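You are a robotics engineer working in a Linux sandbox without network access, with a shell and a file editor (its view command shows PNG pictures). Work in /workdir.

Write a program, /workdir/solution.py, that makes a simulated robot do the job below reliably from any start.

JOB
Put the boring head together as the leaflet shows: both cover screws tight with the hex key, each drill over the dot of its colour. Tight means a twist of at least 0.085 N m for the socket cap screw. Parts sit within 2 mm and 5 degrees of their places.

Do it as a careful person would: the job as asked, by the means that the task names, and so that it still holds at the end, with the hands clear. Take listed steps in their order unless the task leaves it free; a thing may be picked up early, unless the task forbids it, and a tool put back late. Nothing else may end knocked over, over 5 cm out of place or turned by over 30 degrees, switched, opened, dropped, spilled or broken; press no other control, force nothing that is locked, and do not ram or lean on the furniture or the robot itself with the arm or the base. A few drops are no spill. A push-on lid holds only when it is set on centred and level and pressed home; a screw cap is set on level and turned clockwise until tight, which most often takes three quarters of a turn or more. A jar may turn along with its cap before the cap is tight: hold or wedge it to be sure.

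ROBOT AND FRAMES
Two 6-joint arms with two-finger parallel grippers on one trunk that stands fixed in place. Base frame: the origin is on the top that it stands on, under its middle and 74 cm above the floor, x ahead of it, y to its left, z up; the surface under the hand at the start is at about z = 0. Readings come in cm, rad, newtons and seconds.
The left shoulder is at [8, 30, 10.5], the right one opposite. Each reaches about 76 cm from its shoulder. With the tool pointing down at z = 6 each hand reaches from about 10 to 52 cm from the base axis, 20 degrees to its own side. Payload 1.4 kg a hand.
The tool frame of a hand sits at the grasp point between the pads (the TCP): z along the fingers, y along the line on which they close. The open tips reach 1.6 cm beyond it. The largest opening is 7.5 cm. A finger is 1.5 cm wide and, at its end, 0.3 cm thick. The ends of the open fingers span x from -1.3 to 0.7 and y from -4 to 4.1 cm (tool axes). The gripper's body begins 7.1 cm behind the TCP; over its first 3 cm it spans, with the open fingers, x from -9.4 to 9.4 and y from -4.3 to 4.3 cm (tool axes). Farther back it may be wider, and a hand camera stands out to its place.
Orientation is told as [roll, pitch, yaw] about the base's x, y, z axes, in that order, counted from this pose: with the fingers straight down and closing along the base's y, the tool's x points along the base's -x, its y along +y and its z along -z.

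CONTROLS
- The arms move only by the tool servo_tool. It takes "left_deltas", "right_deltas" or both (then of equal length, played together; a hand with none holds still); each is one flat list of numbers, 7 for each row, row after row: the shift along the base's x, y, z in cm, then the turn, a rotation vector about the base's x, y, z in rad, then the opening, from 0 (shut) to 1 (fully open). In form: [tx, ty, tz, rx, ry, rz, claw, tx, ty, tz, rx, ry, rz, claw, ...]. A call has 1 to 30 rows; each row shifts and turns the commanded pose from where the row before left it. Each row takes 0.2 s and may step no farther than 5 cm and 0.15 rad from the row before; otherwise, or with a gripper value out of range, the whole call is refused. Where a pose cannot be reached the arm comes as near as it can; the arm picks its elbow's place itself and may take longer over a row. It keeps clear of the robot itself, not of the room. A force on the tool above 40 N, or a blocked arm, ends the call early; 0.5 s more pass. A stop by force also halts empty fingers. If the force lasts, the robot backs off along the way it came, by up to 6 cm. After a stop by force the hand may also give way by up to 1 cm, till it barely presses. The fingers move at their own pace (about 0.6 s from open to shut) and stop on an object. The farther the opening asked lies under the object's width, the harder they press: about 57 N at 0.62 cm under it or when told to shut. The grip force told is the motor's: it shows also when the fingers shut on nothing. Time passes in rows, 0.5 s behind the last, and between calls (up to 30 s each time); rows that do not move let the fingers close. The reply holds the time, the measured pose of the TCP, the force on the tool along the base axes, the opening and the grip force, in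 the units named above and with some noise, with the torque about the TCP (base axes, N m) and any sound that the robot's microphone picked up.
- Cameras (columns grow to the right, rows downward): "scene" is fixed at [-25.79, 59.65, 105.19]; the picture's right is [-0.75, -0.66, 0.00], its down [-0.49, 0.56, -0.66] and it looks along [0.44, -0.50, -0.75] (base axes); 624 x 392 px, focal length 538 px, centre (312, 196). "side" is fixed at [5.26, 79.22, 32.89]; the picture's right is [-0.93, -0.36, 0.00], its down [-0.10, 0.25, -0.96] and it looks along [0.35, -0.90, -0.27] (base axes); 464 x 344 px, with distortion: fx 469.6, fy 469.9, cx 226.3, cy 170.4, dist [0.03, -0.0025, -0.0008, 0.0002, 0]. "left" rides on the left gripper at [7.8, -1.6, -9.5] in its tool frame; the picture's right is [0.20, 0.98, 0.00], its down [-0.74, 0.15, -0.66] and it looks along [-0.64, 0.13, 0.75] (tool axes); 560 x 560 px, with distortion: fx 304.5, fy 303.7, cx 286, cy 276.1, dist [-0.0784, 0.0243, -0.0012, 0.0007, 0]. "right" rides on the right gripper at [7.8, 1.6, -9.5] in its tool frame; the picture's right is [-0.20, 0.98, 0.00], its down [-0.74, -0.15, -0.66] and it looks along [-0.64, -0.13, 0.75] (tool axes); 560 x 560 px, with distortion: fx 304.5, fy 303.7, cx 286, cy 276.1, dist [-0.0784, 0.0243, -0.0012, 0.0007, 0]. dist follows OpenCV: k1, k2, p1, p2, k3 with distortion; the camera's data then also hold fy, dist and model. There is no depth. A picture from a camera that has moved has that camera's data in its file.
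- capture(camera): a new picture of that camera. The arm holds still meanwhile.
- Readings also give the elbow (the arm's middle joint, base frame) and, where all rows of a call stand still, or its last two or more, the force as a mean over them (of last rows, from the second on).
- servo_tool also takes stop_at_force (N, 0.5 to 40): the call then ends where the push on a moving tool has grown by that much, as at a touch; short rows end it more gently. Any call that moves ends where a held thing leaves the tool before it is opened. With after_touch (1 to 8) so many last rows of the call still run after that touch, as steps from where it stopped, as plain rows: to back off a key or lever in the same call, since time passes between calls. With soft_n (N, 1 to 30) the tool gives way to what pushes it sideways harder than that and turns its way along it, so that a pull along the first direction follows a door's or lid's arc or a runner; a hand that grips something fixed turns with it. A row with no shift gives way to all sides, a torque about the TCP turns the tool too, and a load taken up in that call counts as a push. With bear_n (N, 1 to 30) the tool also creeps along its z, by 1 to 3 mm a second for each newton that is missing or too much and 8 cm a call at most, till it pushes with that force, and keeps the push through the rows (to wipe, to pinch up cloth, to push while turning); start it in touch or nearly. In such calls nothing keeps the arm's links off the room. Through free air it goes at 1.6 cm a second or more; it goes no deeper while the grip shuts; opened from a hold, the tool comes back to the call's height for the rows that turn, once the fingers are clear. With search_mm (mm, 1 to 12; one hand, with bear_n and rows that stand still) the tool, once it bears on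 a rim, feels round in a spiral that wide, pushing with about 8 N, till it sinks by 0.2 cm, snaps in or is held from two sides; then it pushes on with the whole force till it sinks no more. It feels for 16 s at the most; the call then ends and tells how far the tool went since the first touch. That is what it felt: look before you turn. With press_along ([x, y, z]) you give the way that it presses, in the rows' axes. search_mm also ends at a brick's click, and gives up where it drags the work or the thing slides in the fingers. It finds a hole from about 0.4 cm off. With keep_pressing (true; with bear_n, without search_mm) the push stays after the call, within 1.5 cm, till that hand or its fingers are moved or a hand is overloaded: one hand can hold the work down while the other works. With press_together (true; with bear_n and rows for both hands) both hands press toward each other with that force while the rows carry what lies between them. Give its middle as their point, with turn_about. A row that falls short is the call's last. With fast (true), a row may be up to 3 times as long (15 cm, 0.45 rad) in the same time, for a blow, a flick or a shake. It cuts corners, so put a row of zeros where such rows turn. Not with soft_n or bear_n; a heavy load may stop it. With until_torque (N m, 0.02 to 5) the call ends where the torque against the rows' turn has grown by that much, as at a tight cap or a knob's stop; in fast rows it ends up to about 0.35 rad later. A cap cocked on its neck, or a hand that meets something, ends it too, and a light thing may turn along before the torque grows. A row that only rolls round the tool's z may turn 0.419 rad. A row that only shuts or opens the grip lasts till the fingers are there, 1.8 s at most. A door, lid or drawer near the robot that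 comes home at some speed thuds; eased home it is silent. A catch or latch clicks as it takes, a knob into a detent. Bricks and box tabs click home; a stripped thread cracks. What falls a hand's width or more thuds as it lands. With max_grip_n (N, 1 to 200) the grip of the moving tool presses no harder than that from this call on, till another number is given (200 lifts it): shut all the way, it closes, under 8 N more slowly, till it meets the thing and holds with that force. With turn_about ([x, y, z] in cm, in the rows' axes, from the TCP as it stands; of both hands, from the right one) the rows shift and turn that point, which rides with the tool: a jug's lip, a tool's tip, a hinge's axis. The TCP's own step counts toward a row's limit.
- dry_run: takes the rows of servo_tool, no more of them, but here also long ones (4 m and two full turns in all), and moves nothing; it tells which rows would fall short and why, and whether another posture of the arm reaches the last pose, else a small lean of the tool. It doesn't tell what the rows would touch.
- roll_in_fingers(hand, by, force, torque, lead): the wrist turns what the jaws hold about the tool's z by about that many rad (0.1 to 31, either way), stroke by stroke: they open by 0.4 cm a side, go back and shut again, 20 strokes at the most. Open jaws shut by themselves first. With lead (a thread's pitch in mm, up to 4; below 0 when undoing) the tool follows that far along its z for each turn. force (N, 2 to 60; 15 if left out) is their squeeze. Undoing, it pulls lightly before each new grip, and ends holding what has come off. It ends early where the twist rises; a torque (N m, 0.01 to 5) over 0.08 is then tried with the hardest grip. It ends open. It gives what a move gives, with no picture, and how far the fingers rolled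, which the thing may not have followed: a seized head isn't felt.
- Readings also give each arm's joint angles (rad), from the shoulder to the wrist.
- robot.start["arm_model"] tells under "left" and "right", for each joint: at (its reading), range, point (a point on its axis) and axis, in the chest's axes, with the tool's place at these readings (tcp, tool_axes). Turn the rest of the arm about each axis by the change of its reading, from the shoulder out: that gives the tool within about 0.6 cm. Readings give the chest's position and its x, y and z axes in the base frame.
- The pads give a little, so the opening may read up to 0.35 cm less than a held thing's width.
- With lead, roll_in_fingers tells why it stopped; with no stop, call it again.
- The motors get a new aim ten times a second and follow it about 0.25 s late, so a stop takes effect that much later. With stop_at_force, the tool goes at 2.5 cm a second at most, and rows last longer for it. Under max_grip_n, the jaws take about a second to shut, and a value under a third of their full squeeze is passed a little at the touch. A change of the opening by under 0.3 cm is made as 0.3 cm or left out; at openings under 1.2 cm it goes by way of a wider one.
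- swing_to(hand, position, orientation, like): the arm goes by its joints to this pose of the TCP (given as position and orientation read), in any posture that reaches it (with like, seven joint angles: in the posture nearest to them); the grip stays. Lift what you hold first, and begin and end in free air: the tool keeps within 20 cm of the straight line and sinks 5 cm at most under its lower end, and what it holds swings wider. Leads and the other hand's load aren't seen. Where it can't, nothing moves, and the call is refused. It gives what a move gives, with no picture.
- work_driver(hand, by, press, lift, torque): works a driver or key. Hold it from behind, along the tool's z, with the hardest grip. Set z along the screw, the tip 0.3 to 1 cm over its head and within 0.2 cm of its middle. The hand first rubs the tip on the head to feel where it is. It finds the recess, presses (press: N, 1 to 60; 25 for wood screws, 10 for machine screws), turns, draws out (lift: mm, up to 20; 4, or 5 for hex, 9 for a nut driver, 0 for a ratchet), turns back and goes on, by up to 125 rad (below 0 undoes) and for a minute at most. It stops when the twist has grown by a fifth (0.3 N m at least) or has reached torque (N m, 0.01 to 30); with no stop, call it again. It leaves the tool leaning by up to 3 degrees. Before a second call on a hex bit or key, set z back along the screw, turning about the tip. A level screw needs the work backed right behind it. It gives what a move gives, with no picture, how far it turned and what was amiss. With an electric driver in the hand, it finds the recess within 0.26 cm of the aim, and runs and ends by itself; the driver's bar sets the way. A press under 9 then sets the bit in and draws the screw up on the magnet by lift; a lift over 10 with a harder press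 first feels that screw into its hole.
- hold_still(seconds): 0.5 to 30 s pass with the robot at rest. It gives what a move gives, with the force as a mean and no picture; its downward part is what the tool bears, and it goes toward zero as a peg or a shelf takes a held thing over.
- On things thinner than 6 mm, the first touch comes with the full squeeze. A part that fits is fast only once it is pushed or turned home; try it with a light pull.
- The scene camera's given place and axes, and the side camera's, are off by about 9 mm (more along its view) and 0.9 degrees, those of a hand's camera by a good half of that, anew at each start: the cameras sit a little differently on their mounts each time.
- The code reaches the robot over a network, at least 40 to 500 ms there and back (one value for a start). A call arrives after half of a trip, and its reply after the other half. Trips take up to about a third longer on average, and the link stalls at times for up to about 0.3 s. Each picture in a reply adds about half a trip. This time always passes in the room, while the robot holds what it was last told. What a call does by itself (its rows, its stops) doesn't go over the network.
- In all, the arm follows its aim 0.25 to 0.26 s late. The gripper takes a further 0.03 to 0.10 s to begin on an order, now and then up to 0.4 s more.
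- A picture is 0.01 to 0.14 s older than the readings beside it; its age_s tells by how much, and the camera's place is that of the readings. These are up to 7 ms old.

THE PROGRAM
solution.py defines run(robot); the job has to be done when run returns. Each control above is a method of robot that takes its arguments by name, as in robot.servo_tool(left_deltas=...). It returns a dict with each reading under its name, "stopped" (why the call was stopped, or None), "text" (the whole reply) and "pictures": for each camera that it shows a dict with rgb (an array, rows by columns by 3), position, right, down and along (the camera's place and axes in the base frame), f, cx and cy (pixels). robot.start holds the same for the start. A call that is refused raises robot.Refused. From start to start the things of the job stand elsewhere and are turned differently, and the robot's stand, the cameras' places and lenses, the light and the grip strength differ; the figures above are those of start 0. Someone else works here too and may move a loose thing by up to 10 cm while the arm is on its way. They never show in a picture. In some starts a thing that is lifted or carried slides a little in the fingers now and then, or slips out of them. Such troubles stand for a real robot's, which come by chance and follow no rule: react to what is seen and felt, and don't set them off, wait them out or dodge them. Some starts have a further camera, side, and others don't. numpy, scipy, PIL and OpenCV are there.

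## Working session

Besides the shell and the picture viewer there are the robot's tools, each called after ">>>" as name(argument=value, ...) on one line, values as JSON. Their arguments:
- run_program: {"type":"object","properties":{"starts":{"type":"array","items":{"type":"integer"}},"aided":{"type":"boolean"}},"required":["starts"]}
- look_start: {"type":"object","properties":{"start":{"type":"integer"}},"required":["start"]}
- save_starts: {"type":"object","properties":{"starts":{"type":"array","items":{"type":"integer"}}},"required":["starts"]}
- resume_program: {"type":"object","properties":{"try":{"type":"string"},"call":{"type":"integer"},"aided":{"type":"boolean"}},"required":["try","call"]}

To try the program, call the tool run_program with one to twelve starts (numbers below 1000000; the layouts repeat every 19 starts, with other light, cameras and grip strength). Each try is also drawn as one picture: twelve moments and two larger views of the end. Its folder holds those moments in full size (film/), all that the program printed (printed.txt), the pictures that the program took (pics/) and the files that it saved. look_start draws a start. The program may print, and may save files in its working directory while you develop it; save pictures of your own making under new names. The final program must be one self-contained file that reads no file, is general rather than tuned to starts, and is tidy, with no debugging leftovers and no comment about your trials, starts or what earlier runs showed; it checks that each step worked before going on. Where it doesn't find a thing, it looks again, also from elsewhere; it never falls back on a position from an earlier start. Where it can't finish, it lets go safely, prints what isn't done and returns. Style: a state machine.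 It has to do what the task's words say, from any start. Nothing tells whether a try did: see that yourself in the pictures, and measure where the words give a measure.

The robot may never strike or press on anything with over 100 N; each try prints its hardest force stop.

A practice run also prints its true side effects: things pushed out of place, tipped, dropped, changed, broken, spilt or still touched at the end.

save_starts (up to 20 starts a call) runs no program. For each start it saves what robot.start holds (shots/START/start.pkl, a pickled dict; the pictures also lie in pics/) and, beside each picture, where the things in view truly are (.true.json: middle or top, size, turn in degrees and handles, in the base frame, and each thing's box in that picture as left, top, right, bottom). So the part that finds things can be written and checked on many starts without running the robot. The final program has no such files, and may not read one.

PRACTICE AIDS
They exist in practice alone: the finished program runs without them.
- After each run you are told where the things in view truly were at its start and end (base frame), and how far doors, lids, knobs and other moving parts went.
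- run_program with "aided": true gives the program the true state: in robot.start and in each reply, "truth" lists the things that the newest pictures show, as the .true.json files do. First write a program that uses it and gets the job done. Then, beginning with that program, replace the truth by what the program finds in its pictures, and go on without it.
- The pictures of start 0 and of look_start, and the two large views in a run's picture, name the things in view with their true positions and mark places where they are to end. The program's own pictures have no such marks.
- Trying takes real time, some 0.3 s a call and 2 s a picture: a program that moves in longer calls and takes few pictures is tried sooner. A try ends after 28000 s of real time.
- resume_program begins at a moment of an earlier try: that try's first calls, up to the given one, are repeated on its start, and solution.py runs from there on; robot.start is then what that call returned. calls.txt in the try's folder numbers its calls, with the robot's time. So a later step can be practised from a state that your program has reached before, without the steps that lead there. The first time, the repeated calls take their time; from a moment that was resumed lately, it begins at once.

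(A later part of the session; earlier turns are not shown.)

```bash
cd /workdir; cat src/j_job.py src/e_hand.py
```

```text
# ---------------------------------------------------------------------------
# The job: a state machine
# ---------------------------------------------------------------------------

SURVEY_LOOKS = 20       # at most, before the work begins
LOOKS_AFTER_LOSS = 6    # for a part that has got away, while there is other work to do
MOST_LOOKS = 45         # for a part that a step needs
MOST_SETBACKS = 14      # in one step
FINAL_LOOKS = 3


class State(Enum):
    LOCATE = auto()
    CHOOSE = auto()
    SEARCH = auto()
    READ_DOTS = auto()
    NUDGE = auto()
    TAKE = auto()
    BRING = auto()
    INSERT = auto()
    RELEASE = auto()
    APPROACH = auto()
    STROKE = auto()
    PULL_TIGHT = auto()
    RECOVER = auto()
    DUMP = auto()
    INSPECT = auto()
    GIVE_UP = auto()
    FINISH = auto()
    DONE = auto()


@dataclass(frozen=True)
class Step:
    kind: Kind
    place: Place
    drives: bool = False

    def __str__(self):
        where = f"at y = {self.place.offset[1, 3]:.1f} cm in the head"
        if self.kind is KEY:
            return f"tighten the screw {where}" if self.drives else "put the key back into its block"
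        return f"put the {self.kind.name} into its place {where}"


class Job:
    def __init__(self, robot):
        self.robot, self.bench, self.key_home = robot, None, None
        self.step = self.part = self.carry = self.push = self.driver = None
        self.hand, self.when_held = None, State.BRING
        self.looks = 0          # since the last part was taken
        self.setbacks = 0       # in this step
        self.fumbles = 0        # with the part that is held
        self.inspections = 0    # since the last part was taken
        self.given_up = False

    def run(self):
        state = State.LOCATE
        while state is not State.DONE:
            try:
                state = getattr(self, state.name.lower())()
            except (Trouble, self.robot.Refused) as trouble:
                print(f"Setback: {trouble}.")
                self.setbacks += 1
                state = State.RECOVER

    @property
    def whim(self):
        return 0.3 * max(self.setbacks - 1, 0)

    def open_steps(self):
        """What is still to be done, in the leaflet's order."""
        bench, seats = self.bench, self.bench.housing.seats
        steps = [Step(kind, seat) for kind in (SPINDLE, COVER, SCREW) for seat in seats[kind] if not bench.seated(seat)]
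        steps += [Step(KEY, seat, drives=True) for seat in seats[SCREW] if not (bench.seated(seat) and bench.seated(seat).tight)]
        steps += [Step(RED_DRILL if redness > 0 else BLACK_DRILL, seat) for seat, redness in zip(seats[RED_DRILL], bench.redness)
                  if not bench.seated(seat)]
        steps += [Step(PIN, seat) for seat in seats[PIN] if not bench.seated(seat)]
        gaps = [difference(key.pose, KEY.aligned(self.key_home.pose, key.pose)) for key in bench.loose(KEY) if self.key_home]
        if self.key_home and not any(norm(gap[:3]) < 0.5 and norm(gap[3:]) < 0.3 for gap in gaps):
            steps.append(Step(KEY, self.key_home))
        return steps

    def planner(self, part, without=(), keep_clear=None):
        stopovers = [place for place in self.bench.stopovers(part) if keep_clear is None or norm(place.pose[:2, 3] - keep_clear[:2]) > 7]
        return Planner(self.bench.room([part, *without]), self.bench.hands, part, stopovers, self.whim)

    def plan(self, part, step, without=()):
        planner = self.planner(part, without)
        return planner.to(driving_station(step.place) if step.drives else planner.station(step.place))

    def begin(self, part, chain, drives=False):
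        self.part, self.carry, self.hand = part, chain[0], chain[0].hand
        self.when_held = State.APPROACH if drives and len(chain) == 1 else State.BRING
        return self.when_held if self.hand.held else State.TAKE

    def locate(self):
        """Finds the kit in the pictures of the fixed cameras; if need be again, with the hands out of the way."""
        pictures, cameras = self.robot.start["pictures"], [name for name in ("scene", "side") if name in self.robot.start["pictures"]]
        for _ in range(4):
            for name in cameras:
                kit = locate_kit(pictures[name])
                if kit is not None:
                    self.bench = Bench(self.robot, kit)
                    self.hand = self.bench.hands[0]
                    self.hand.open_to(FULL_OPENING)
                    return State.CHOOSE
            self.robot.servo_tool(left_deltas=[-2, 3, 1, 0, 0, 0, 1] * 2, right_deltas=[-2, -3, 1, 0, 0, 0, 1] * 2)
            pictures = {name: self.robot.capture(camera=name)["pictures"][name] for name in cameras}
        print("Not done: nothing of the job, as the kit was not found.")
        return State.DONE

    def choose(self):
        """Decides what to do next from what is known of the bench."""
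        bench = self.bench
        is_lacking = any(bench.lacks(kind) for kind in KINDS)
        if not bench.surveyed:
            if self.looks < SURVEY_LOOKS and (is_lacking or not all(hand.is_calibrated for hand in bench.hands)):
                return State.SEARCH
            bench.surveyed = True
        steps = [step for step in self.open_steps() if not self.given_up or step.place is self.key_home]
        if not steps:
            return State.DUMP if bench.holder else State.INSPECT if self.inspections < FINAL_LOOKS else State.FINISH
        if steps[0] != self.step:
            self.step, self.setbacks = steps[0], 0
        if bench.holder:
            return self.choose_for_held(bench.holder.held, steps)
        if self.step.kind in (RED_DRILL, BLACK_DRILL) and bench.unread_dots.any():
            return State.READ_DOTS if self.looks < MOST_LOOKS else State.GIVE_UP
        if not bench.loose(self.step.kind):
            return State.SEARCH if self.looks < MOST_LOOKS else State.GIVE_UP
        if is_lacking and self.looks < LOOKS_AFTER_LOSS and bench.unseen.sum() > 10:
            return State.SEARCH
        return self.choose_part()

    def choose_for_held(self, part, steps):
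        """A held part goes on to its place if its turn has come and it sits well in the fingers, and else aside."""
        step = next((step for step in steps if step.kind is part.kind and (step == self.step or step.place is self.key_home)), None)
        if step and self.fumbles < 2:
            chain = self.plan(part, step)
            if cost_of(chain) < math.inf:
                return self.begin(part, chain, step.drives)
        chain = self.planner(part).aside()
        return self.begin(part, chain) if self.fumbles < 4 and cost_of(chain) < math.inf else State.DUMP

    def choose_part(self):
        """Picks the part for the step, or one that is in the way."""
        bench, step = self.bench, self.step
        for other in bench.in_the_way(step.kind, step.place):
            chain = self.plan(other, step) if other.kind is step.kind else self.planner(other, keep_clear=other.middle).aside()
            return self.begin(other, chain, step.drives and other.kind is KEY) if cost_of(chain) < math.inf else self.choose_push([other])
        parts, plans = sorted(bench.loose(step.kind), key=lambda part: norm(part.middle - step.place.pose[:3, 3])), []
        for part in parts:
            plans.append((part, self.plan(part, step)))
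            if cost_of(plans[-1][1]) < CARRY_COST + 2:
                break
        part, chain = min(plans, key=lambda plan: cost_of(plan[1]))
        if cost_of(chain) < math.inf:
            return self.begin(part, chain, step.drives)
        for part in parts:
            near = [other for other in bench.parts if other is not part and not other.seat and norm(other.middle - part.middle) < 12]
            if near and cost_of(self.plan(part, step, near)) < math.inf:
                for other in sorted(near, key=lambda other: norm(other.middle - part.middle)):
                    chain = self.planner(other, keep_clear=part.middle).aside()
                    if cost_of(chain) < math.inf:
                        return self.begin(other, chain)
        return self.choose_push(parts)

    def choose_push(self, parts):
        """Parts that can't be gripped are looked at again from close by, and then pushed to where they can."""
        bench = self.bench
        print(f"Setback: there is no way to grip the {parts[0].kind.name}.")
        self.setbacks += 1
        if self.setbacks >= MOST_SETBACKS:
            return State.GIVE_UP
        for self.part in parts * (self.setbacks >= 2):
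            self.push = plan_push(bench.room([self.part]), bench.hands, self.part, self.whim)
            if self.push.cost < math.inf and self.part.seen_from < 30:
                return State.NUDGE
        for part in parts:
            part.seen_from = math.inf
        middles = np.array([part.middle for part in parts])
        return self.look_out(bench.hands, lambda picture: picture.shows(picture.project(middles), FAR / 2) @ norm(middles - picture.eye) ** -2)

    def look_out(self, hands, worth):
        self.looks += 1
        self.hand, joints = self.bench.best_lookout(hands, worth)
        self.hand.open_to(FULL_OPENING)
        self.bench.travel(self.hand, joints)
        self.bench.take_stock(self.bench.look(self.hand))
        return State.CHOOSE

    def search(self):
        bench = self.bench
        if bench.unseen.sum() < 5:
            bench.suspect_everywhere()
        hands = [hand for hand in bench.hands if not hand.is_calibrated]
        return self.look_out(hands if hands and self.looks > 8 else bench.hands, bench.worth_for_search)

    def read_dots(self):
        return self.look_out(self.bench.hands, self.bench.worth_for_dots)

    def inspect(self):
        self.inspections += 1
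        return self.look_out(self.bench.hands, self.bench.worth_for_check)

    def nudge(self):
        self.hand, self.looks = self.push.hand, 0
        nudge(self.bench, self.part, self.push)
        return State.CHOOSE

    def take(self):
        self.looks = self.fumbles = self.inspections = 0
        if self.part.kind is KEY and self.key_home is None:
            is_upright = tilt_of(self.part.pose) < 0.3
            self.key_home = KEY.sockets[0].moved_to(KEY.sockets[0].pose @ rz(is_upright * yaw_of(self.part.pose)))
        take_up(self.bench, self.part, self.carry)
        if self.when_held is State.BRING:
            planner = self.planner(self.hand.held)
            self.carry = planner.carry(planner.start, planner.station(self.carry.put))
        return self.when_held if self.carry.cost < math.inf else State.CHOOSE

    def bring(self):
        bring_over(self.bench, self.hand, self.carry.put)
        return State.INSERT

    def insert(self):
        if self.carry.put.depth:
            Insertion(self.bench, self.hand, self.carry.put).run()
        else:
            set_down(self.hand, self.carry.put)
        return State.RELEASE

    def release(self):
        """Whether the part sits where it should is seen in the picture taken here: a step stays open until it does."""
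        let_go(self.bench, self.hand)
        self.setbacks += 0.5
        return State.CHOOSE if self.setbacks < MOST_SETBACKS else State.GIVE_UP

    def approach(self):
        self.driver = Driver(self.bench, self.hand, self.bench.seated(self.step.place))
        self.driver.approach()
        return State.STROKE

    def stroke(self):
        if self.driver.misses > 15 or self.driver.strokes > 30:
            raise Trouble("the key does not drive the screw home")
        if self.driver.make_stroke():
            return State.PULL_TIGHT
        self.driver.go_back()
        return State.STROKE

    def pull_tight(self):
        is_tight = self.driver.pull_tight()
        self.driver.ease_off()
        if not is_tight:
            self.driver.go_back()
            return State.STROKE
        self.driver.check_seated()
        self.fumbles = 0
        return State.CHOOSE

    def recover(self):
        """Gets the hand clear, finds out whether it still holds its part, and looks at what is there now."""
        bench, hand = self.bench, self.hand
        if self.setbacks >= MOST_SETBACKS:
            return State.GIVE_UP
        if hand.has_lost_hold:
            bench.suspect((hand.pose @ hand.held.pose)[:3, 3])
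            hand.held, self.looks = None, 0
            hand.rise(3)
        self.fumbles += 1
        for _ in range(3):
            if clearance(bench.room(), hand, hand.joints[None], hand.balls())[0] < BERTH / 2:
                hand.rise(2.5)
        if hand.held:
            hand.open_to(0)
            bench.take_stock(bench.look(hand), hand.held.kind.shape.placed(hand.pose @ hand.held.pose))
        else:
            hand.open_to(max(hand.width, 3.5))
            bench.take_stock(bench.look(hand))
        return State.CHOOSE

    def dump(self):
        lay_down(self.bench, self.bench.holder)
        self.looks = 0
        return State.CHOOSE

    def give_up(self):
        """Leaves the assembly as it is; what remains is to put down what is held and to return the key."""
        if self.given_up:
            return State.FINISH
        self.given_up, self.setbacks, self.looks = True, 0, 0
        return State.RECOVER

    def finish(self):
        for hand in self.bench.hands:
            try:
                if hand.held:
                    lay_down(self.bench, hand)
                self.bench.park(hand)
            except (Trouble, self.robot.Refused) as trouble:
                print(f"Not done: clear the {hand.name} hand, as {trouble}.")
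        steps = self.open_steps()
        print("\n".join(f"Not done: {step}." for step in steps) or "The boring head is put together.")
        return State.DONE


def run(robot):
    Job(robot).run()
# ---------------------------------------------------------------------------
# A hand: its readings, its moves and its camera
# ---------------------------------------------------------------------------

ROWS_PER_CALL = 30


class Trouble(Exception):
    """A step did not go as it should."""


class Hand:
    def __init__(self, robot, name, kit_in_base):
        self.robot, self.name = robot, name
        self.joints, self.ways = None, np.zeros(6)
        self.note(robot.start)
        self.aim = self.joints      # where the arm comes to rest on average, for what it has been told so far
        self.claw = min(self.width / FULL_OPENING, 1.0)
        self.held, self.grip = None, None       # the part between the fingers, with its pose in the tool frame, and how they hold it
        picture = Picture(robot.start["pictures"][name])
        self.tint, self.mount_freedom, self.mount_fits = picture.tint, spreads(0.4, 0.007), 0
        picture.pose = inv(self.reading) @ picture.pose
        self.calibration = Calibration(inv(kit_in_base) @ SHOULDERS[name], picture.pose)
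        self.find_fingers(picture)

    def note(self, reply):
        self.reply = reply
        roll, pitch, yaw = reply[self.name + "_orientation"]
        self.reading = shift_by(reply[self.name + "_position"]) @ rz(yaw) @ ry(pitch) @ rx(roll) @ DOWN
        joints = inverse(inv(SHOULDERS[self.name]) @ self.reading)
        if self.joints is not None:
            self.ways = np.clip(self.ways + (joints - self.joints) / 0.004, -1, 1)
        self.joints = joints
        self.width = reply[self.name + "_gripper_width"]

    @property
    def pose(self):
        return self.calibration.tool(self.joints, self.ways)

    @property
    def is_calibrated(self):
        return len(self.calibration.sights) >= 3

    @property
    def has_lost_hold(self):
        return self.held is not None and self.width < self.grip.width / 2

    def send(self, steps, **options):
        rows = np.c_[steps, np.full(len(steps), self.claw)]
        self.note(self.robot.servo_tool(**{self.name + "_deltas": rows.ravel().tolist()}, **options))
        if self.reply["stopped"]:
            self.aim = self.joints
        if self.has_lost_hold:
            raise Trouble(f"the {self.held.kind.name} slipped out of the {self.name} hand")
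        return self.reply["stopped"]

    def drive(self, path, step=3.5, turn=0.12, touching=False, **options):
        """Moves through a dense path of joint angles. Tells why it stopped, if it did.

        Each move ends a little off by chance, so a short one only counts in part toward where the arm is aimed.
        """
        path = np.vstack([self.aim, path])
        poses = forward(path)
        steps = difference(poses[1:], poses[:-1])
        progress = np.r_[0, np.cumsum(np.maximum(norm(steps[:, :3]) / step, norm(steps[:, 3:]) / turn) + 1e-9)]
        marks = np.linspace(0, progress[-1], math.ceil(progress[-1]) + 1)
        poses = forward(np.array([np.interp(marks, progress, column) for column in path.T]).T)
        steps = difference(poses[1:], poses[:-1])
        for first in range(0, len(steps), ROWS_PER_CALL):
            if self.send(steps[first:first + ROWS_PER_CALL], **options):
                return self.reply["stopped"]
        trust = 0 if touching else np.interp(abs(path[-1] - path[0]).max(), (0.02, 0.5), (0.35, 1))
        self.aim = path[-1] + trust * (self.joints - path[-1])
        return None

    def joints_for(self, T):
        """The joint angles for a tool pose, which leans outward, about the foot of a held part, if the arm can't reach it otherwise."""
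        outward = apply(rz(self.calibration.joints(T)[0]), (0, -1, 0))
        pivot = (T @ self.held.pose if self.held else T)[:3, 3]
        options = self.calibration.joints(twisted(T, np.linspace(0, 0.3, 31)[:, None] * np.r_[0, 0, 0, outward], pivot), self.ways)
        margins = np.minimum(joint_margin(options), 0.03)
        if margins.max() < -0.02:
            raise Trouble(f"the {self.name} arm is at the end of its reach")
        return options[np.argmax(margins - np.linspace(0, 0.03, 31))]

    def slide(self, target, step=2.0, **options):
        """Moves the tool along a straight line."""
        start = self.calibration.tool(self.aim, self.ways)
        poses = twisted(start, np.linspace(0, 1, 9)[1:, None] * difference(target, start), start[:3, 3])
        return self.drive([self.joints_for(T) for T in poses], step, **options)

    def move_to(self, target, **options):
        if self.slide(target, **options):
            raise Trouble(f"the {self.name} hand was stopped")

    def settle(self, target, tolerance, tries=4):
        """Corrects the tool's pose until the TCP, or the foot of the held part, is where the target puts it."""
        target, point = self.calibration.tool(self.joints_for(target), self.ways), self.held.pose if self.held else np.eye(4)
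        for _ in range(tries):
            gap = difference(target @ point, self.pose @ point)
            if norm(gap[:3] * (1, 1, 0.6)) < tolerance and norm(gap[3:]) < 0.02:
                return
            self.move_to(target)

    def rise(self, height):
        self.move_to(shift(z=height) @ self.pose)

    def open_to(self, width):
        self.claw = min(width / FULL_OPENING, 1.0)
        self.send(np.zeros((1, 6)))

    def balls(self, width=None):
        """Balls that cover the hand and what it holds, in the tool frame."""
        balls = gripper_balls(self.width if width is None else width, self.calibration.mount)
        if self.held and width is None:
            points = apply(self.held.pose, self.held.kind.shape.outline[::3])
            balls = np.vstack([balls, np.c_[points, np.zeros(len(points))]])
        return balls

    def find_fingers(self, picture):
        """Refines the camera's place on the hand from the outline of the fingers."""
        sigmas = (16, 8, 4, 2, 1) if self.mount_fits == 0 else (2, 1)
        fit = fit_edges(FingerOutline(self.width), np.eye(4), self.mount_freedom, picture.eye, picture, sigmas=sigmas)
        if fit.support > 0.6:
            picture.pose = self.calibration.mount = inv(fit.pose) @ picture.pose
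            self.mount_freedom = np.linalg.cholesky(fit.covariance + spreads(0.003, 0.0002) ** 2)
            self.mount_fits += 1

    def capture(self):
        """A new picture, with its pose in the tool frame."""
        picture = Picture(self.robot.capture(camera=self.name)["pictures"][self.name], self.tint)
        self.tint, picture.pose = picture.tint, self.calibration.mount
        if self.mount_fits < 6 and not self.held:
            self.find_fingers(picture)
        hide_behind_gripper(picture, self.width)
        return picture
```

```bash
cd /workdir; cat src/f_planning.py src/b_arm.py
```

```text
# ---------------------------------------------------------------------------
# Planning: ways through the room, and grasps that serve at both ends of a carry
# ---------------------------------------------------------------------------

BERTH = 2.0             # kept from everything on the way, where the two ends allow it
JOINT_RESERVE = 0.07
CARRY_COST = 2.5


def clearance(room, hand, joints, balls, limit=BERTH):
    """How far, up to a limit, the hand and its wrist stay from everything in the room, for rows of joint angles."""
    tools, small = hand.calibration.tool(joints), balls[:, 3] < 1
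    large = np.concatenate([apply(tools, balls[~small, :3]), apply(hand.calibration.wrist(joints), WRIST_BALLS[:, :3])], -2)
    radii = np.r_[balls[~small, 3], WRIST_BALLS[:, 3]]
    return np.minimum((room.distance(apply(tools, balls[small, :3]), limit + 0.5) - balls[small, 3]).min(-1),
                      (room.distance(large, limit + radii.max()) - radii).min(-1))


def sweep(joints):
    """How far the hand has gone at each point of a path of joint angles."""
    corners = apply(forward(joints), [(0, 0, 2), (8, 0, -10), (-9, 0, -6)])
    return np.r_[0, np.cumsum(norm(np.diff(corners, axis=0)).max(1))]


def densify(corners, spacing=0.8):
    legs = [np.linspace(a, b, math.ceil(sweep(np.linspace(a, b, 5))[-1] / spacing) + 1)[1:] for a, b in zip(corners, corners[1:])]
    return np.vstack([corners[0]] + legs)


def raised(joints, height):
    """Joint angles with the tool higher up, leaning outward as far as the arm needs for it."""
    T = shift(z=height) @ forward(joints)
    outward = apply(rz(joints[0]), (0, -1, 0))
    options = inverse(twisted(T, np.linspace(0, 0.6, 13)[:, None] * np.r_[0, 0, 0, outward], T[:3, 3]))
    good = np.flatnonzero(joint_margin(options) > min(JOINT_RESERVE, joint_margin(joints) - 1e-6))
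    return options[good[0]] if len(good) else joints - (0, height / 45, 0, 0, 0, 0)


def find_route(room, hand, goal):
    """A path of joint angles from where the hand is to a goal, as short as a good berth allows."""
    start, balls = hand.aim, hand.balls()
    ends = clearance(room, hand, np.array([start, goal]), balls)
    heights = (0, 2, 4, 7, 11)
    options = [[start, raised(start, a), raised(goal, b), goal] for a in heights for b in heights]
    options += [[start, raised(start, a), raised((start + goal) / 2, b), raised(goal, a), goal] for a in heights[1:] for b in (8, 14, 20)]
    random = np.random.default_rng(0)
    for _ in range(60):
        via = raised((start + goal) / 2, 8) + random.normal(0, 0.3, 6)
        options.append([start, raised(start, random.choice(heights)), via.clip(JOINTS_LOW + 0.1, JOINTS_HIGH - 0.1),
                        raised(goal, random.choice(heights)), goal])
    best, best_cost = None, math.inf
    for k, corners in enumerate(options):
        if best is not None and k >= len(options) - 60 and best_cost < 1.5 * sweep(best)[-1]:
            break
        if sweep(np.array(corners))[-1] > best_cost:
            continue
        path = densify(corners)
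        gone = sweep(path)
        if gone[-1] < best_cost:
            clear = clearance(room, hand, path, balls)
            wanted = np.minimum(BERTH, np.minimum(ends[0] + 0.35 * gone, ends[1] + 0.35 * (gone[-1] - gone)))
            cost = gone[-1] + 25 * np.maximum(wanted - clear, 0).sum()
            if cost < best_cost and (clear > np.minimum(wanted - 0.25, wanted / 2)).all():
                best, best_cost = path, cost
    if best is None:
        raise Trouble(f"the {hand.name} hand finds no clear way")
    return best


@dataclass(eq=False)
class Grasp:
    """A hand with a grip, and the poses in the tool frame that a part may have in it."""
    hand: Hand
    grip: Grip
    holds: np.ndarray

    def costs(self, room, kind, poses, least=0.02):
        """The cost of taking or leaving a part with each hold at each pose; infinite where the arm can't or the hand would touch."""
        hand, tools = self.hand, poses @ inv(self.holds)[:, None]
        joints = hand.calibration.joints(shift(z=np.linspace(0, 3.2, 3))[:, None, None] @ tools)
        margin = (joint_margin(joints) + np.linspace(0, 0.06, 3)[:, None, None]).min(0)     # higher up, the tool may lean
        balls = hand.balls(self.grip.opening)
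        lowest = (apply(tools, balls[::5, :3])[..., 2] - balls[::5, 3]).min(-1)
        good = (margin > 0.03 + least / 3) & (tools[..., 2, 2] < -0.3) & (lowest > least)
        costs = np.full(margin.shape, np.inf)
        if good.any():
            joints, room = joints[:, good], Shape(room.solids + kind.shape.placed(poses[0]))
            clear = clearance(room, hand, joints[0], balls, 0.6)
            clear[clear > least] = np.minimum(clear[clear > least], clearance(room, hand, joints[1:, clear > least], balls, 0.6).min(0))
            cost = (np.interp(margin[good], (0.0, 0.1, 0.3), (4, 1, 0)) + 3 * np.maximum(0.5 - clear, 0) + angle(tools[good][:, :3, 2], -UP) ** 2
                    + 0.3 * joints[0, :, 4] ** 2 + 0.1 * joints[0, :, 5] ** 2)
            costs[good] = np.where(clear > least, cost, np.inf)
        return costs


@dataclass(eq=False)
class Station:
    """The poses that a part may have at a place, and a function from a grasp to its costs there by hold and pose."""
    place: Place
    poses: np.ndarray
    costs: Callable


@dataclass(eq=False)
class Carry:
    """A hand takes a part at one pose and leaves it at a place, with the part's pose in the tool frame in between."""
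    hand: Hand = None
    grip: Grip = None
    hold: np.ndarray = None
    take: np.ndarray = None
    put: Place = None
    cost: float = math.inf


def cost_of(chain):
    return sum(carry.cost for carry in chain)


class Planner:
    """Plans the carries of a part, which lies on the bench or is in a hand. With whim, it tries other holds than the best."""

    def __init__(self, room, hands, part, stopovers, whim=0.0):
        self.room, self.kind, self.whim = room, part.kind, whim
        self.grasps = [Grasp(hand, grip, grip.holds) for grip in part.kind.grips for hand in hands]
        self.stopovers = [self.station(place) for place in stopovers]
        self.start = self.station(Place(part.pose))
        for hand in hands:
            if hand.held is part:
                self.grasps.append(Grasp(hand, hand.grip, part.pose[None]))
                self.start = Station(None, np.eye(4)[None], lambda grasp: np.array([[0 if grasp is self.grasps[-1] else np.inf]]))

    def station(self, place):
        poses = self.kind.spins(place.pose)

        def costs(grasp):
            plain = grasp.costs(self.room, self.kind, poses)
            return plain + self.whim * np.random.default_rng(round(100 * self.whim)).random(plain.shape)

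        return Station(place, poses, cache(costs))

    def carry(self, start, end):
        best = Carry()
        for grasp in self.grasps:
            if grasp.grip.cost + CARRY_COST < best.cost and np.isfinite(start.costs(grasp)).any():
                first, second = start.costs(grasp), end.costs(grasp)
                totals = first.min(1) + second.min(1) + grasp.grip.cost + CARRY_COST
                k = totals.argmin()
                if totals[k] < best.cost:
                    best = Carry(grasp.hand, grasp.grip, grasp.holds[k], start.poses[first[k].argmin()],
                                 end.place.moved_to(end.poses[second[k].argmin()]), totals[k])
        return best

    def to(self, goal):
        """The cheapest chain of carries to a station, by way of one or two stopovers if that is better."""
        best = [self.carry(self.start, goal)]
        if cost_of(best) > 2 * CARRY_COST + 1:
            inward = [(stop, self.carry(self.start, stop)) for stop in self.stopovers]
            inward = [(stop, carry) for stop, carry in inward if carry.cost < math.inf]
            best = min([best] + [[carry, self.carry(stop, goal)] for stop, carry in inward], key=cost_of)
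            if inward and cost_of(best) > 3 * CARRY_COST + 6:
                outward = [(stop, self.carry(stop, goal)) for stop in self.stopovers]
                best = min([best] + [[first, self.carry(a, b), last] for a, first in inward for b, last in outward if last.cost < math.inf],
                           key=cost_of)
        return best

    def aside(self):
        """The cheapest carry to any stopover."""
        return [min([Carry()] + [self.carry(self.start, stop) for stop in self.stopovers], key=lambda carry: carry.cost)]


@dataclass(eq=False)
class Push:
    """A hand with shut fingers goes down to a pose beside a part and moves on from there along a level way."""
    hand: Hand = None
    start: np.ndarray = None
    way: np.ndarray = None
    cost: float = math.inf


def plan_push(room, hands, part, whim):
    """The push that takes a part, which no grip can get at, to where there is most room around it."""
    things, random = Shape([solid for solid in room.solids if solid[2].max() < 30]), np.random.default_rng(round(100 * whim))
    skin, lengths, best = apply(part.pose, part.kind.shape.skin), np.arange(0, 5.1, 0.5), Push()
    low, high = skin[:, 2].min(), min(skin[:, 2].max(), skin[:, 2].min() + 2.5)
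    turns = (rz(np.arange(0, 2 * math.pi, math.pi / 4))[:, None] @ ry(np.array([-0.45, 0, 0.45]))).reshape(-1, 4, 4) @ DOWN @ shift(z=-1.6)
    for along in rz(np.arange(0, 2 * math.pi, math.pi / 8)):
        ways = lengths[:, None] * along[:3, 0]
        gaps = things.distance(skin + ways[:, None], 2.5).min(1)
        gains = gaps - 0.05 * lengths - 0.1 * abs(part.middle[0] + ways[:, 0] + 4)
        gains[(lengths < 1.5) | (np.minimum.accumulate(gaps) < min(gaps[0], 0) - 0.1)] = -np.inf
        way, cost = ways[gains.argmax()], whim * random.random() - 3 * gains.max()
        if cost < best.cost:
            local = (skin - part.middle) @ along[:3, :3]
            behind = part.middle + along[:3, 0] * (local[abs(local[:, 1]) < 0.8, 0].min() - 0.9)
            tools = (shift(*behind[:2], low + (high - low) * np.array([0.2, 0.4, 0.7]))[:, None] @ turns).reshape(-1, 4, 4)
            for hand in hands:
                grasp = Grasp(hand, SHUT, inv(tools) @ part.pose)
                costs = cost + sum(grasp.costs(room, part.kind, shift_by(share * way)[None] @ part.pose)[:, 0] for share in (0, 0.5, 1)) / 3
                costs += tools[:, 2, 3] - tools[:, 2, 3].min()
                if costs.min() < best.cost:
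                    best = Push(hand, tools[costs.argmin()], way + 0.5 * along[:3, 0], costs.min())
    return best


# ---------------------------------------------------------------------------
# The arms: kinematics in the frame of the first joint, and their errors
# ---------------------------------------------------------------------------

SHOULDERS = {"left": shift(6.0, 30.0, 10.51), "right": shift(6.0, -30.0, 10.51)}
SHOULDER_OFFSET, UPPER_ARM, FOREARM, FOREARM_BEND, WRIST_LINK = 2.0, 26.4, 25.23, 0.24, 7.4
WRIST_IN_TOOL = np.array([-4.4, 0.0, -16.62])
JOINTS_LOW = np.array([-2.5, -1.536, 0.45, -1.536, -1.536, -2.059])
JOINTS_HIGH = np.array([2.5, 2.059, 3.054, 1.536, 1.536, 2.059])
DOWN = ry(math.pi)


def wrist_frame(q):
    upper = q[..., 1]
    fore = upper + q[..., 2] - FOREARM_BEND
    pitch = upper + q[..., 2] + q[..., 3] - math.pi
    out = SHOULDER_OFFSET + UPPER_ARM * np.sin(upper) + FOREARM * np.sin(fore) - WRIST_LINK * np.sin(pitch)
    up = UPPER_ARM * np.cos(upper) + FOREARM * np.cos(fore) - WRIST_LINK * np.cos(pitch)
    return rz(q[..., 0]) @ shift(out, 0, up) @ ry(pitch)


def forward(q):
    return wrist_frame(q) @ rx(q[..., 4]) @ rz(q[..., 5]) @ DOWN @ shift_by(-WRIST_IN_TOOL)


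def inverse(T):
    """The joint angles for tool poses. Out of reach, the elbow comes out straight, beyond its range."""
    wrist = apply(T, WRIST_IN_TOOL)
    azimuth = np.arctan2(wrist[..., 1], wrist[..., 0])
    M = rz(-azimuth) @ T @ DOWN
    pitch = np.arctan2(M[..., 0, 2], M[..., 2, 2])
    out = norm(wrist[..., :2]) - SHOULDER_OFFSET + WRIST_LINK * np.sin(pitch)
    up = wrist[..., 2] + WRIST_LINK * np.cos(pitch)
    elbow = np.arccos(np.clip((out ** 2 + up ** 2 - UPPER_ARM ** 2 - FOREARM ** 2) / (2 * UPPER_ARM * FOREARM), -1, 1))
    upper = np.arctan2(out, up) - np.arctan2(FOREARM * np.sin(elbow), UPPER_ARM + FOREARM * np.cos(elbow))
    elbow = elbow + FOREARM_BEND
    return np.stack([azimuth, upper, elbow, pitch + math.pi - upper - elbow,
                     -np.arcsin(np.clip(M[..., 1, 2], -1, 1)), np.arctan2(M[..., 1, 0], M[..., 1, 1])], -1)


def body_gap(q):
    """How far the gripper and its camera stay from where the arm would stop to spare its own foot and upper arm."""
    points = apply(forward(q), [(-2.8, 0, -4.6), (7.9, 0, -11.5)])
    to_foot = norm(points - points[..., 2:].clip(-10.5, -4.6) * UP) - (14.0, 7.6)
    points = apply(ry(-q[..., 1]) @ shift(-SHOULDER_OFFSET) @ rz(-q[..., 0]), points)
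    to_arm = norm(points - points[..., 2:].clip(-2.4, UPPER_ARM) * UP) - (9.6, 6.7)
    return np.minimum(to_foot, to_arm).min(-1)


def joint_margin(q):
    """About how far, in rad, the arm is from the end of its reach."""
    return np.minimum(np.minimum(q - JOINTS_LOW, JOINTS_HIGH - q).min(-1), 0.03 + body_gap(q) / 20)


class Calibration:
    """Where a tool truly is in the kit's frame for the joint angles read, learnt from the pictures of its camera."""

    BASE, TOOL, OFFSET, GAIN, SAG, PLAY = (slice(6 * k, 6 * k + 6) for k in range(6))
    SPREAD = np.r_[2.0, 2.0, 1.0, 0.02, 0.02, 0.03, [0.15] * 3, [0.01] * 3, 0.02, 0.03, 0.03, 0.05, 0.05, 0.05,
                   [0.012] * 6, [0.01] * 6, [0.002] * 6]
    MIDDLE = np.array([0.0, 0.5, 1.5, 0.9, 0.0, 0.0])
    UNEXPLAINED = 0.0012

    def __init__(self, shoulder, mount):
        self.shoulder, self.mount = shoulder, mount
        self.values, self.covariance = np.zeros(36), np.diag(self.SPREAD ** 2)
        self.sights = []
        self.last_joints, self.last_error = np.zeros(6), np.zeros(6)

    def joint_error(self, q, ways, values):
        """Offsets, gains, bending under the arm's weight, and play, which goes by the ways the joints last moved."""
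        upper, fore, pitch = np.moveaxis(np.cumsum(q[..., 1:4], -1), -1, 0)
        levers = np.stack([np.sin(upper), np.sin(fore - FOREARM_BEND), np.sin(pitch)], -1)
        sag = values[..., self.SAG] * levers[..., [0, 1, 2, 1, 2, 2]]
        bends = np.stack([0 * sag[..., 0], sag[..., :3].sum(-1), sag[..., 3:5].sum(-1), sag[..., 5]] + [0 * sag[..., 0]] * 2, -1)
        return values[..., self.OFFSET] + values[..., self.GAIN] * (q - self.MIDDLE) + bends + values[..., self.PLAY] * ways

    def local_error(self, q):
        return self.last_error * np.exp(-((q - self.last_joints) ** 2).sum(-1, keepdims=True) / 0.5 ** 2)

    def ends(self, values):
        base, tool = values[..., self.BASE], values[..., self.TOOL]
        return self.shoulder @ shift_by(base[..., :3]) @ turn_by(base[..., 3:]), shift_by(tool[..., :3]) @ turn_by(tool[..., 3:])

    def tool(self, q, ways=0.0):
        base, tip = self.ends(self.values)
        return base @ forward(q + self.joint_error(q, ways, self.values) + self.local_error(q)) @ tip

    def wrist(self, q):
        return self.ends(self.values)[0] @ wrist_frame(q + self.joint_error(q, 0.0, self.values))

    def joints(self, T, ways=0.0):
        """The joint angles to be read with the tool at T."""
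        base, tip = self.ends(self.values)
        q = true = inverse(inv(base) @ T @ inv(tip))
        for _ in range(3):
            q = true - self.joint_error(q, ways, self.values) - self.local_error(q)
        return q

    def cameras(self, q, ways):
        """The camera poses for rows of joint angles, and their Jacobians by the values."""
        values = (self.values + np.vstack([np.zeros(36), np.eye(36) * 1e-4]))[:, None]
        base, tip = self.ends(values)
        poses = base @ forward(q + self.joint_error(q, ways, values)) @ tip @ self.mount
        return poses[0], difference(poses[1:], poses[0]).transpose(1, 2, 0) / 1e-4

    def scatter(self, J):
        by_joints = J[..., self.OFFSET] * self.UNEXPLAINED
        return by_joints @ np.swapaxes(by_joints, -1, -2) + spreads(0.02, 0.0005) ** 2

    def uncertainty(self, q, ways):
        J = self.cameras(q[None], ways[None])[1][0]
        return J @ self.covariance @ J.T + self.scatter(J)

    def learn(self, q, ways, camera, covariance):
        self.sights.append((q, ways, camera, covariance))
        joints, ways, seen, noise = (np.array(column) for column in zip(*self.sights))
        for _ in range(3 if len(self.sights) < 5 else 2):
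            poses, J = self.cameras(joints, ways)
            gaps = difference(seen, poses)
            weights = inv(noise + self.scatter(J))
            if len(self.sights) >= 5:
                weights /= np.maximum(1, np.einsum("ni,nij,nj->n", gaps, weights, gaps) / 15)[:, None, None]
            weighted = np.swapaxes(J, 1, 2) @ weights
            self.covariance = inv((weighted @ J).sum(0) + np.diag(self.SPREAD ** -2))
            step = self.covariance @ (np.einsum("nij,nj->i", weighted, gaps) - self.values / self.SPREAD ** 2)
            self.values = self.values + step
        by_joints = J[-1][:, self.OFFSET]
        self.last_joints = q
        self.last_error = np.linalg.solve(by_joints.T @ inv(covariance) @ by_joints + np.eye(6) / 0.003 ** 2,
                                          by_joints.T @ inv(covariance) @ (gaps[-1] - J[-1] @ step))
```

```bash
cd /workdir; cat src/c_vision.py
```

```text
# ---------------------------------------------------------------------------
# Vision: shapes of boxes and rods, fitted to the edges and colours of pictures
# ---------------------------------------------------------------------------

MAT, WOOD, GREEN, BRASS, RED, BLACK, STEEL, WHITE, HOLE, YELLOW, FINGER, BACKGROUND, DOT, UNKNOWN = range(14)

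# Mean and spread of log(red / blue), log greenness and log brightness, with the mat's tint taken out.
COLOURS = {
    MAT: ((-0.52, 0.00, 0.0), (0.11, 0.05, 0.45)),
    WOOD: ((0.46, 0.00, 0.4), (0.17, 0.06, 0.60)),
    GREEN: ((0.03, 0.28, 0.0), (0.16, 0.09, 0.70)),
    BRASS: ((1.10, 0.30, -0.1), (0.42, 0.17, 0.70)),
    RED: ((1.10, -0.65, -0.4), (0.45, 0.25, 0.60)),
    BLACK: ((-0.15, 0.00, -1.3), (0.33, 0.08, 0.36)),
    STEEL: ((-0.03, 0.00, -0.1), (0.20, 0.06, 0.75)),
    WHITE: ((0.02, 0.00, 0.4), (0.14, 0.06, 0.50)),
    HOLE: ((0.10, 0.00, -1.0), (0.40, 0.12, 0.80)),
    YELLOW: ((1.60, 0.65, 0.2), (0.50, 0.22, 0.50)),
    FINGER: ((0.08, 0.00, -0.8), (0.16, 0.06, 0.42)),
}
QUARTER_TURN = np.array([[0.0, 1.0], [-1.0, 0.0]])
BORDER = 30
FAR = 1e4
BACKDROP_SIZE = 50      # a solid larger than this is backdrop: its edges aren't used


class Picture:
    """A camera's picture without its distortion, with a likelihood map for each material."""

    def __init__(self, data, usual_tint=None):
        rows, cols = data["rgb"].shape[:2]
        self.f = float(data["f"])
        self.centre = np.array([data["cx"], data["cy"]], float) + BORDER
        given = np.array([[data["f"], 0, data["cx"]], [0, data.get("fy", data["f"]), data["cy"]], [0, 0, 1]], float)
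        plain = np.array([[self.f, 0, self.centre[0]], [0, self.f, self.centre[1]], [0, 0, 1]])
        size = (cols + 2 * BORDER, rows + 2 * BORDER)
        mx, my = cv2.initUndistortRectifyMap(given, np.array(data.get("dist", np.zeros(5)), float), None, plain, size, cv2.CV_32FC1)
        self.rgb = cv2.remap(data["rgb"].astype(np.float32), mx - 0.5, my - 0.5, cv2.INTER_CUBIC, borderMode=cv2.BORDER_REPLICATE).clip(0, 255)
        # How far each pixel sees: nothing outside the frame, and no farther than the fingers where they are in the way.
        self.sight = np.where((mx > 2) & (my > 2) & (mx < cols - 2) & (my < rows - 2), FAR, 0).astype(np.float32)
        axes = np.array([data["right"], data["down"], data["along"]]).T
        self.pose = shift_by(data["position"]) @ turn_by(rotvec(axes))
        self.trusted = False    # whether the pose is good enough to measure things by
        self.classify(usual_tint)

    def classify(self, usual_tint):
        """Takes the tint from the mat where enough of it shows, and rates every pixel for each material."""
        r, g, b = cv2.split(np.log(cv2.GaussianBlur(self.rgb, (0, 0), 0.7) + 12))
        colour = np.array([r - b, g - (r + b) / 2, (r + g + b) / 3])
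        coarse = colour[:, ::4, ::4][:, self.sight[::4, ::4] > 0]
        mat = coarse[:, (coarse[0] < -0.3) & (abs(coarse[1]) < 0.15) & (coarse[2] > 4.0)]
        if mat.shape[1] > (20 if usual_tint is None else 300):
            self.tint = np.median(mat, 1) - COLOURS[MAT][0]
        else:
            self.tint = np.array([0, 0, 4.8]) if usual_tint is None else usual_tint
        self.likelihood = np.full((UNKNOWN + 1,) + r.shape, 0.5, np.float32)
        for material, (mean, spread) in COLOURS.items():
            off = 1 + sum(np.square((c - float(m)) / s) for c, m, s in zip(colour, mean + self.tint, spread)) / 8
            self.likelihood[material] = 1 / (off * off * off)
        self.likelihood[BACKGROUND] = np.square(np.square(1 - self.likelihood[FINGER]))
        self.likelihood[DOT] = np.maximum(self.likelihood[RED], self.likelihood[BLACK])

    @property
    def eye(self):
        return self.pose[:3, 3]

    def project(self, points):
        local = apply(inv(self.pose), points)
        return local[..., :2] / np.maximum(local[..., 2:], 1e-3) * self.f + self.centre

    def rays(self, pixels):
        flat = (np.asarray(pixels, float) - self.centre) / self.f
        return unit(np.concatenate([flat, np.ones(flat.shape[:-1] + (1,))], -1)) @ self.pose[:3, :3].T

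    def on_plane(self, pixels, height):
        rays = self.rays(pixels)
        return self.eye + rays * ((height - self.eye[2]) / np.minimum(rays[..., 2], -1e-3))[..., None]

    def index(self, pixels):
        rows, cols = self.sight.shape
        return np.rint(pixels[..., 1].clip(0, rows - 1)).astype(int), np.rint(pixels[..., 0].clip(0, cols - 1)).astype(int)

    def shows(self, pixels, distance):
        return self.sight[self.index(pixels)] > distance

    def rate(self, pixels, materials):
        return self.likelihood[(materials,) + self.index(pixels)]


def box(x, y, z, material):
    ranges = np.array([x, y, z], float)
    return False, shift(*ranges.mean(1)), np.diff(ranges)[:, 0] / 2, material


def rod(radius, z0, z1, material):
    return True, shift(z=(z0 + z1) / 2), np.array([radius, radius, (z1 - z0) / 2]), material


def disc(radius, centre, material, facing=np.eye(4), layer=1):
    """A round mark or the mouth of a hole, lying on a face."""
    return True, shift(*centre) @ facing, np.array([radius, radius, 0.002 * layer]), material


def rounded_box(half, radius, material):
    """A box about the origin, with rods for its rounded edges."""
    solids, inner = [box(*[(0.3 * radius - h, h - 0.3 * radius) for h in half], material)], np.array(half) - radius
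    for axis, facing in enumerate((ry(math.pi / 2), rx(math.pi / 2), np.eye(4))):
        for signs in ((0, 1, 1), (0, 1, -1), (0, -1, 1), (0, -1, -1)):
            solids.append((True, shift_by(inner * np.roll(signs, axis)) @ facing, np.array([radius, radius, inner[axis]]), material))
    return solids


class Shape:
    """Boxes and rods in one frame: casts rays at them and lists points along their edges."""

    def __init__(self, solids):
        self.solids = solids
        self.round = np.array([s[0] for s in solids])
        self.frames = np.array([s[1] for s in solids])
        self.sizes = np.array([s[2] for s in solids])
        self.materials = np.array([s[3] for s in solids] + [UNKNOWN])

    def placed(self, T):
        return [(kind, T @ frame, size, material) for kind, frame, size, material in self.solids]

    def cast(self, origin, rays):
        """For each ray: the distance to the first solid, that solid (-1 for none) and its face."""
        R = self.frames[:, :3, :3]
        o = np.einsum("mi,mij->mj", origin - self.frames[:, :3, 3], R)[:, :, None].astype(np.float32)
        d = (R.transpose(0, 2, 1) @ rays.T).astype(np.float32)
        d[abs(d) < 1e-7] = 1e-7
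        half = self.sizes[:, :, None].astype(np.float32) / abs(d)
        enter, leave = -o / d - half, -o / d + half
        k = self.round
        a = d[k, 0] ** 2 + d[k, 1] ** 2
        middle = -(o[k, 0] * d[k, 0] + o[k, 1] * d[k, 1]) / a
        chord = (self.sizes[k, :1] ** 2 - (o[k, 0] + middle * d[k, 0]) ** 2 - (o[k, 1] + middle * d[k, 1]) ** 2) / a
        chord = np.sign(chord) * np.sqrt(abs(chord))
        enter[k, 0] = enter[k, 1] = middle - chord
        leave[k, 0] = leave[k, 1] = middle + chord
        first = enter.max(1)
        first[(first > leave.min(1)) | (first < 0)] = FAR
        solid, each = first.argmin(0), np.arange(len(rays))
        distance = first[solid, each]
        return distance, np.where(distance < FAR, solid, -1), enter[solid, :, each].argmax(1)

    def heights(self, places):
        """How high the solids reach over places, given by rows that begin with x and y."""
        eye = UP * FAR / 2
        rays = unit(np.c_[places[:, :2], np.zeros(len(places))] - eye)
        return (eye[2] + rays[:, 2] * self.cast(eye, rays)[0]).clip(0)

    def distance(self, points, limit):
        """How far points are from the nearest solid, up to a limit; below zero inside it."""
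        flat = points.reshape(-1, 3)
        nearest = np.full(len(flat), float(limit))
        x, y, z = np.ascontiguousarray(flat.T)
        for is_round, frame, size, _ in self.solids:
            if size.min() < 0.02:
                continue
            centre, reach = frame[:3, 3], abs(frame[:3, :3]) @ size + limit
            near = np.flatnonzero(abs(y - centre[1]) < reach[1])
            near = near[(abs(x[near] - centre[0]) < reach[0]) & (abs(z[near] - centre[2]) < reach[2])]
            if len(near):
                local = abs((flat[near] - centre) @ frame[:3, :3])
                if is_round:
                    local = np.c_[np.hypot(local[:, 0], local[:, 1]), local[:, 2]]
                beyond = local - size[-local.shape[1]:]
                nearest[near] = np.minimum(nearest[near], norm(np.maximum(beyond, 0)) + np.minimum(beyond.max(1), 0))
        return nearest.reshape(points.shape[:-1])

    @cached_property
    def fixed_edges(self):
        """Rows of a point on an edge, in units of its solid's size, the edge's tangent and the solid's number."""
        rows = []
        for k, (is_round, _, size, _) in enumerate(self.solids):
            if is_round:
                a = np.linspace(0, 2 * math.pi, int(np.clip(size[0] * 45, 16, 60)), endpoint=False)
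                for end in (1, -1)[: 1 + (size[2] > 0.02)]:
                    rows.append(np.c_[np.cos(a), np.sin(a), a * 0 + end, -np.sin(a), np.cos(a), a * 0, a * 0 + k])
            elif size.max() < BACKDROP_SIZE:
                for axis in range(3):
                    count = int(min(size[axis] * 2 / 0.3, 90))
                    for u, v in ((1, 1), (1, -1), (-1, 1), (-1, -1)) * (count > 0):
                        row = np.zeros((count, 7))
                        row[:, axis] = (np.arange(count) + 0.5) * 2 / count - 1
                        row[:, (axis + 1) % 3], row[:, (axis + 2) % 3], row[:, 3 + axis], row[:, 6] = u, v, 1, k
                        rows.append(row)
        return np.vstack(rows)

    @cached_property
    def outline(self):
        return self.place_rows(self.fixed_edges)[0]

    def place_rows(self, rows):
        k = rows[:, 6].astype(int)
        R = self.frames[k, :3, :3]
        return np.einsum("nij,nj->ni", R, rows[:, :3] * self.sizes[k]) + self.frames[k, :3, 3], np.einsum("nij,nj->ni", R, rows[:, 3:6])

    def edges(self, eye):
        """Points on the edges and on the rods' outlines as seen from eye, with their tangents."""
        rows = [self.fixed_edges]
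        for k in np.flatnonzero(self.round & (self.sizes[:, 2] > 0.1)):
            x, y, _ = apply(inv(self.frames[k]), eye)
            if math.hypot(x, y) > self.sizes[k, 0]:
                count = max(2, int(self.sizes[k, 2] * 2 / 0.09))
                z = (np.arange(count) + 0.5) * 2 / count - 1
                for side in (-1, 1):
                    a = math.atan2(y, x) + side * math.acos(self.sizes[k, 0] / math.hypot(x, y))
                    rows.append(np.c_[z * 0 + math.cos(a), z * 0 + math.sin(a), z, z * 0, z * 0, z * 0 + 1, z * 0 + k])
        return self.place_rows(np.vstack(rows))

    @cached_property
    def skin(self):
        """Points on the edges and along the sides of the rods."""
        return np.vstack([self.edges(eye)[0][::5] for eye in FAR * np.eye(3)[:2]])

    def visible_edges(self, picture, T, others):
        """The edge points that stand out clearly in a picture, their normals there and the materials on their two sides."""
        eye = picture.eye
        points, tangents = self.edges(apply(inv(T), eye))
        world = apply(T, points)
        pixels, depth = picture.project(world), norm(world - eye)
        along = picture.project(world + 0.01 * tangents @ T[:3, :3].T) - pixels
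        keep = np.flatnonzero(picture.shows(pixels, depth) & (norm(along) > 0.02))
        scene = Shape(self.placed(T) + list(others))
        keep = keep[scene.cast(eye, unit(world[keep] - eye))[0] > depth[keep] - 0.04]
        across = unit(along[keep]) @ QUARTER_TURN
        probes = pixels[keep] + np.array([-2.2, -0.4, 0.4, 2.2])[:, None, None] * across
        distance, solid, face = (a.reshape(4, -1) for a in scene.cast(eye, picture.rays(probes.reshape(-1, 2))))
        material = np.where(picture.shows(probes, distance - 1), scene.materials[solid], FINGER)
        look = np.where(material == FINGER, -1, material * 3 + face * (material != YELLOW))
        step = abs(distance[1] - distance[2]) > 0.05 * depth[keep]
        clear = ((look[1] != look[2]) | step) & (look[0] == look[1]) & (look[2] == look[3])
        clear &= (material[1] != UNKNOWN) | (material[2] != UNKNOWN)
        clear &= picture.shows(probes[0], depth[keep]) & picture.shows(probes[3], depth[keep])
        return points[keep[clear]], across[clear], material[1:3, clear]


class EdgeMatches:
    """The edge points of a shape that a picture should show, each with the picture's edges near it."""

    def __init__(self, picture, shape, T, others, reach):
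        self.picture = picture
        self.points, self.across, self.sides = shape.visible_edges(picture, T, others)
        self.pixels = picture.project(apply(T, self.points))
        if len(self.points):
            self.search(reach)

    def search(self, reach):
        """Finds the steps in colour across each edge and rates them by the materials on their two sides."""
        picture = self.picture
        s = np.arange(-reach - 1.5, reach + 1.6, 0.5)
        line = self.pixels[:, None] + s[None, :, None] * self.across[:, None]
        along = self.across[:, None, ::-1] * [1, -1]
        profile = sum(cv2.remap(picture.rgb, (line + k * along).astype(np.float32), None, cv2.INTER_LINEAR) for k in (-1, 0, 1)) / 3
        profile = cv2.GaussianBlur(profile, (5, 1), 0.9)
        slope = norm(profile[:, 2:] - profile[:, :-2])
        before, peak, after = slope[:, :-2], slope[:, 1:-1], slope[:, 2:]
        self.offsets = s[2:-2] + 0.25 * (after - before) / np.maximum(2 * peak - before - after, 1e-3)
        line, side = line[:, 2:-2], 2.0 * self.across[:, None]
        fits = picture.rate(line - side, self.sides[0][:, None]) * picture.rate(line + side, self.sides[1][:, None])
        strength = peak ** 2 / (peak ** 2 + 12.0 ** 2)
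        self.weights = ((peak > before) & (peak >= after) & picture.shows(line, 0)) * strength * fits / (fits + 0.02)
        self.offsets[self.weights == 0] = 0

    def pull(self, T, sigma):
        """How far, in pixels, each point has to go to meet its edge, and how sure that is."""
        gone = ((self.picture.project(apply(T, self.points)) - self.pixels) * self.across).sum(1)
        gaps = self.offsets - gone[:, None]
        weights = self.weights * np.exp(-0.5 * (gaps / sigma) ** 2)
        total = weights.sum(1)
        return (weights * gaps).sum(1) / (total + 1e-9), total / (total + 0.15)

    def found(self, T):
        """How surely each point lies on an edge, allowing for a shape that is a little off from the real thing."""
        slack = 0.025 * self.picture.f / norm(apply(T, self.points) - self.picture.eye)
        return self.pull(T, np.hypot(0.6, slack)[:, None])[1]

    def jacobian(self, T, pivot):
        camera = self.picture.pose
        world = apply(T, self.points)
        local = apply(inv(camera), world)
        g = np.c_[self.across, -(self.across * local[:, :2]).sum(1) / local[:, 2]] * (self.picture.f / local[:, 2:])
        g = g @ camera[:3, :3].T
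        return np.c_[g, np.cross(world - pivot, g)]


@dataclass
class Fit:
    pose: np.ndarray
    freedom: np.ndarray
    amounts: np.ndarray         # how far it went from the first guess in each of its freedoms
    doubts: np.ndarray          # the covariance of these amounts
    found: float                # how many of the expected edge points were found
    count: int                  # how many were expected

    @property
    def covariance(self):
        """Of a twist about the fit's pivot."""
        return self.freedom @ self.doubts @ self.freedom.T

    @property
    def support(self):
        return self.found / max(self.count, 1)

    @property
    def strain(self):
        return norm(self.amounts)

    @property
    def is_good(self):
        return self.count >= 12 and self.support > 0.46 + 0.8 / math.sqrt(self.count)

    @property
    def is_bad(self):
        return self.count >= 30 and self.support < 0.44


def fit_edges(shape, guess, freedom, pivot, picture, others=(), sigmas=(4.0, 2.0, 1.0)):
    """Moves a shape until its edges lie on those of a picture.

    The columns of freedom are the twists about pivot that it may make, each one standard deviation long.
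    """
    x, T = np.zeros(freedom.shape[1]), guess
    for sigma in sigmas:
        matches = EdgeMatches(picture, shape, T, others, math.ceil(2.5 * sigma + 1))
        if not len(matches.points):
            return Fit(T, freedom, x, np.eye(len(x)), 0.0, 0)
        for _ in range(6):
            gaps, sure = matches.pull(T, sigma)
            J = matches.jacobian(T, pivot + (freedom @ x)[:3]) @ freedom
            sure = sure / (sigma ** 2 * (0.5 + sure.sum() / 150))
            information = np.eye(len(x)) + J.T @ (J * sure[:, None])
            x = x + np.linalg.solve(information, J.T @ (gaps * sure) - x)
            T = twisted(guess, freedom @ x, pivot)
    return Fit(T, freedom, x, inv(information), float(matches.found(T).sum()), len(matches.points))


def fit_colours(shape, guess, freedom, pivot, picture, others=()):
    """Rough search for the pose at which the faces of a shape lie on their colours in a picture."""
    rows, cols = picture.sight.shape
    rays, eye = picture.rays(np.mgrid[-40:cols + 40:6, -40:rows + 40:6].reshape(2, -1).T), picture.eye
    scene = Shape(shape.placed(guess) + list(others))
    distance, solid, _ = scene.cast(eye, rays)
    keep = (solid < len(shape.solids)) & (scene.materials[solid] != UNKNOWN)
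    points, materials = (eye + rays * distance[:, None])[keep], scene.materials[solid[keep]]
    if len(points) < 50:
        return guess
    random = np.random.default_rng(0)
    keep = random.random(len(points)) < np.where(materials <= WOOD, 600, 250) / np.bincount(materials)[materials]
    points, materials = points[keep], materials[keep]
    rating = np.where(picture.sight < FAR, np.float32(-0.15), np.minimum(np.log((picture.likelihood + 0.03) * 5), 0))
    for layer in rating:
        layer[:] = cv2.GaussianBlur(layer, (0, 0), 2.0)
    mean, spread = np.zeros(freedom.shape[1]), np.eye(freedom.shape[1])
    for _ in range(16):
        trials = random.multivariate_normal(mean, spread, 400)
        pixels = picture.project(apply(twisted(np.eye(4), trials @ freedom.T, pivot), points))
        scores = rating[(materials,) + picture.index(pixels)].sum(1) - 1.5 * (trials ** 2).sum(1)
        best = trials[np.argsort(scores)[-50:]]
        spread = 0.85 * (best - mean).T @ (best - mean) / len(best) + 0.15 * spread
        mean = best.mean(0)
    return twisted(guess, freedom @ mean, pivot)
```

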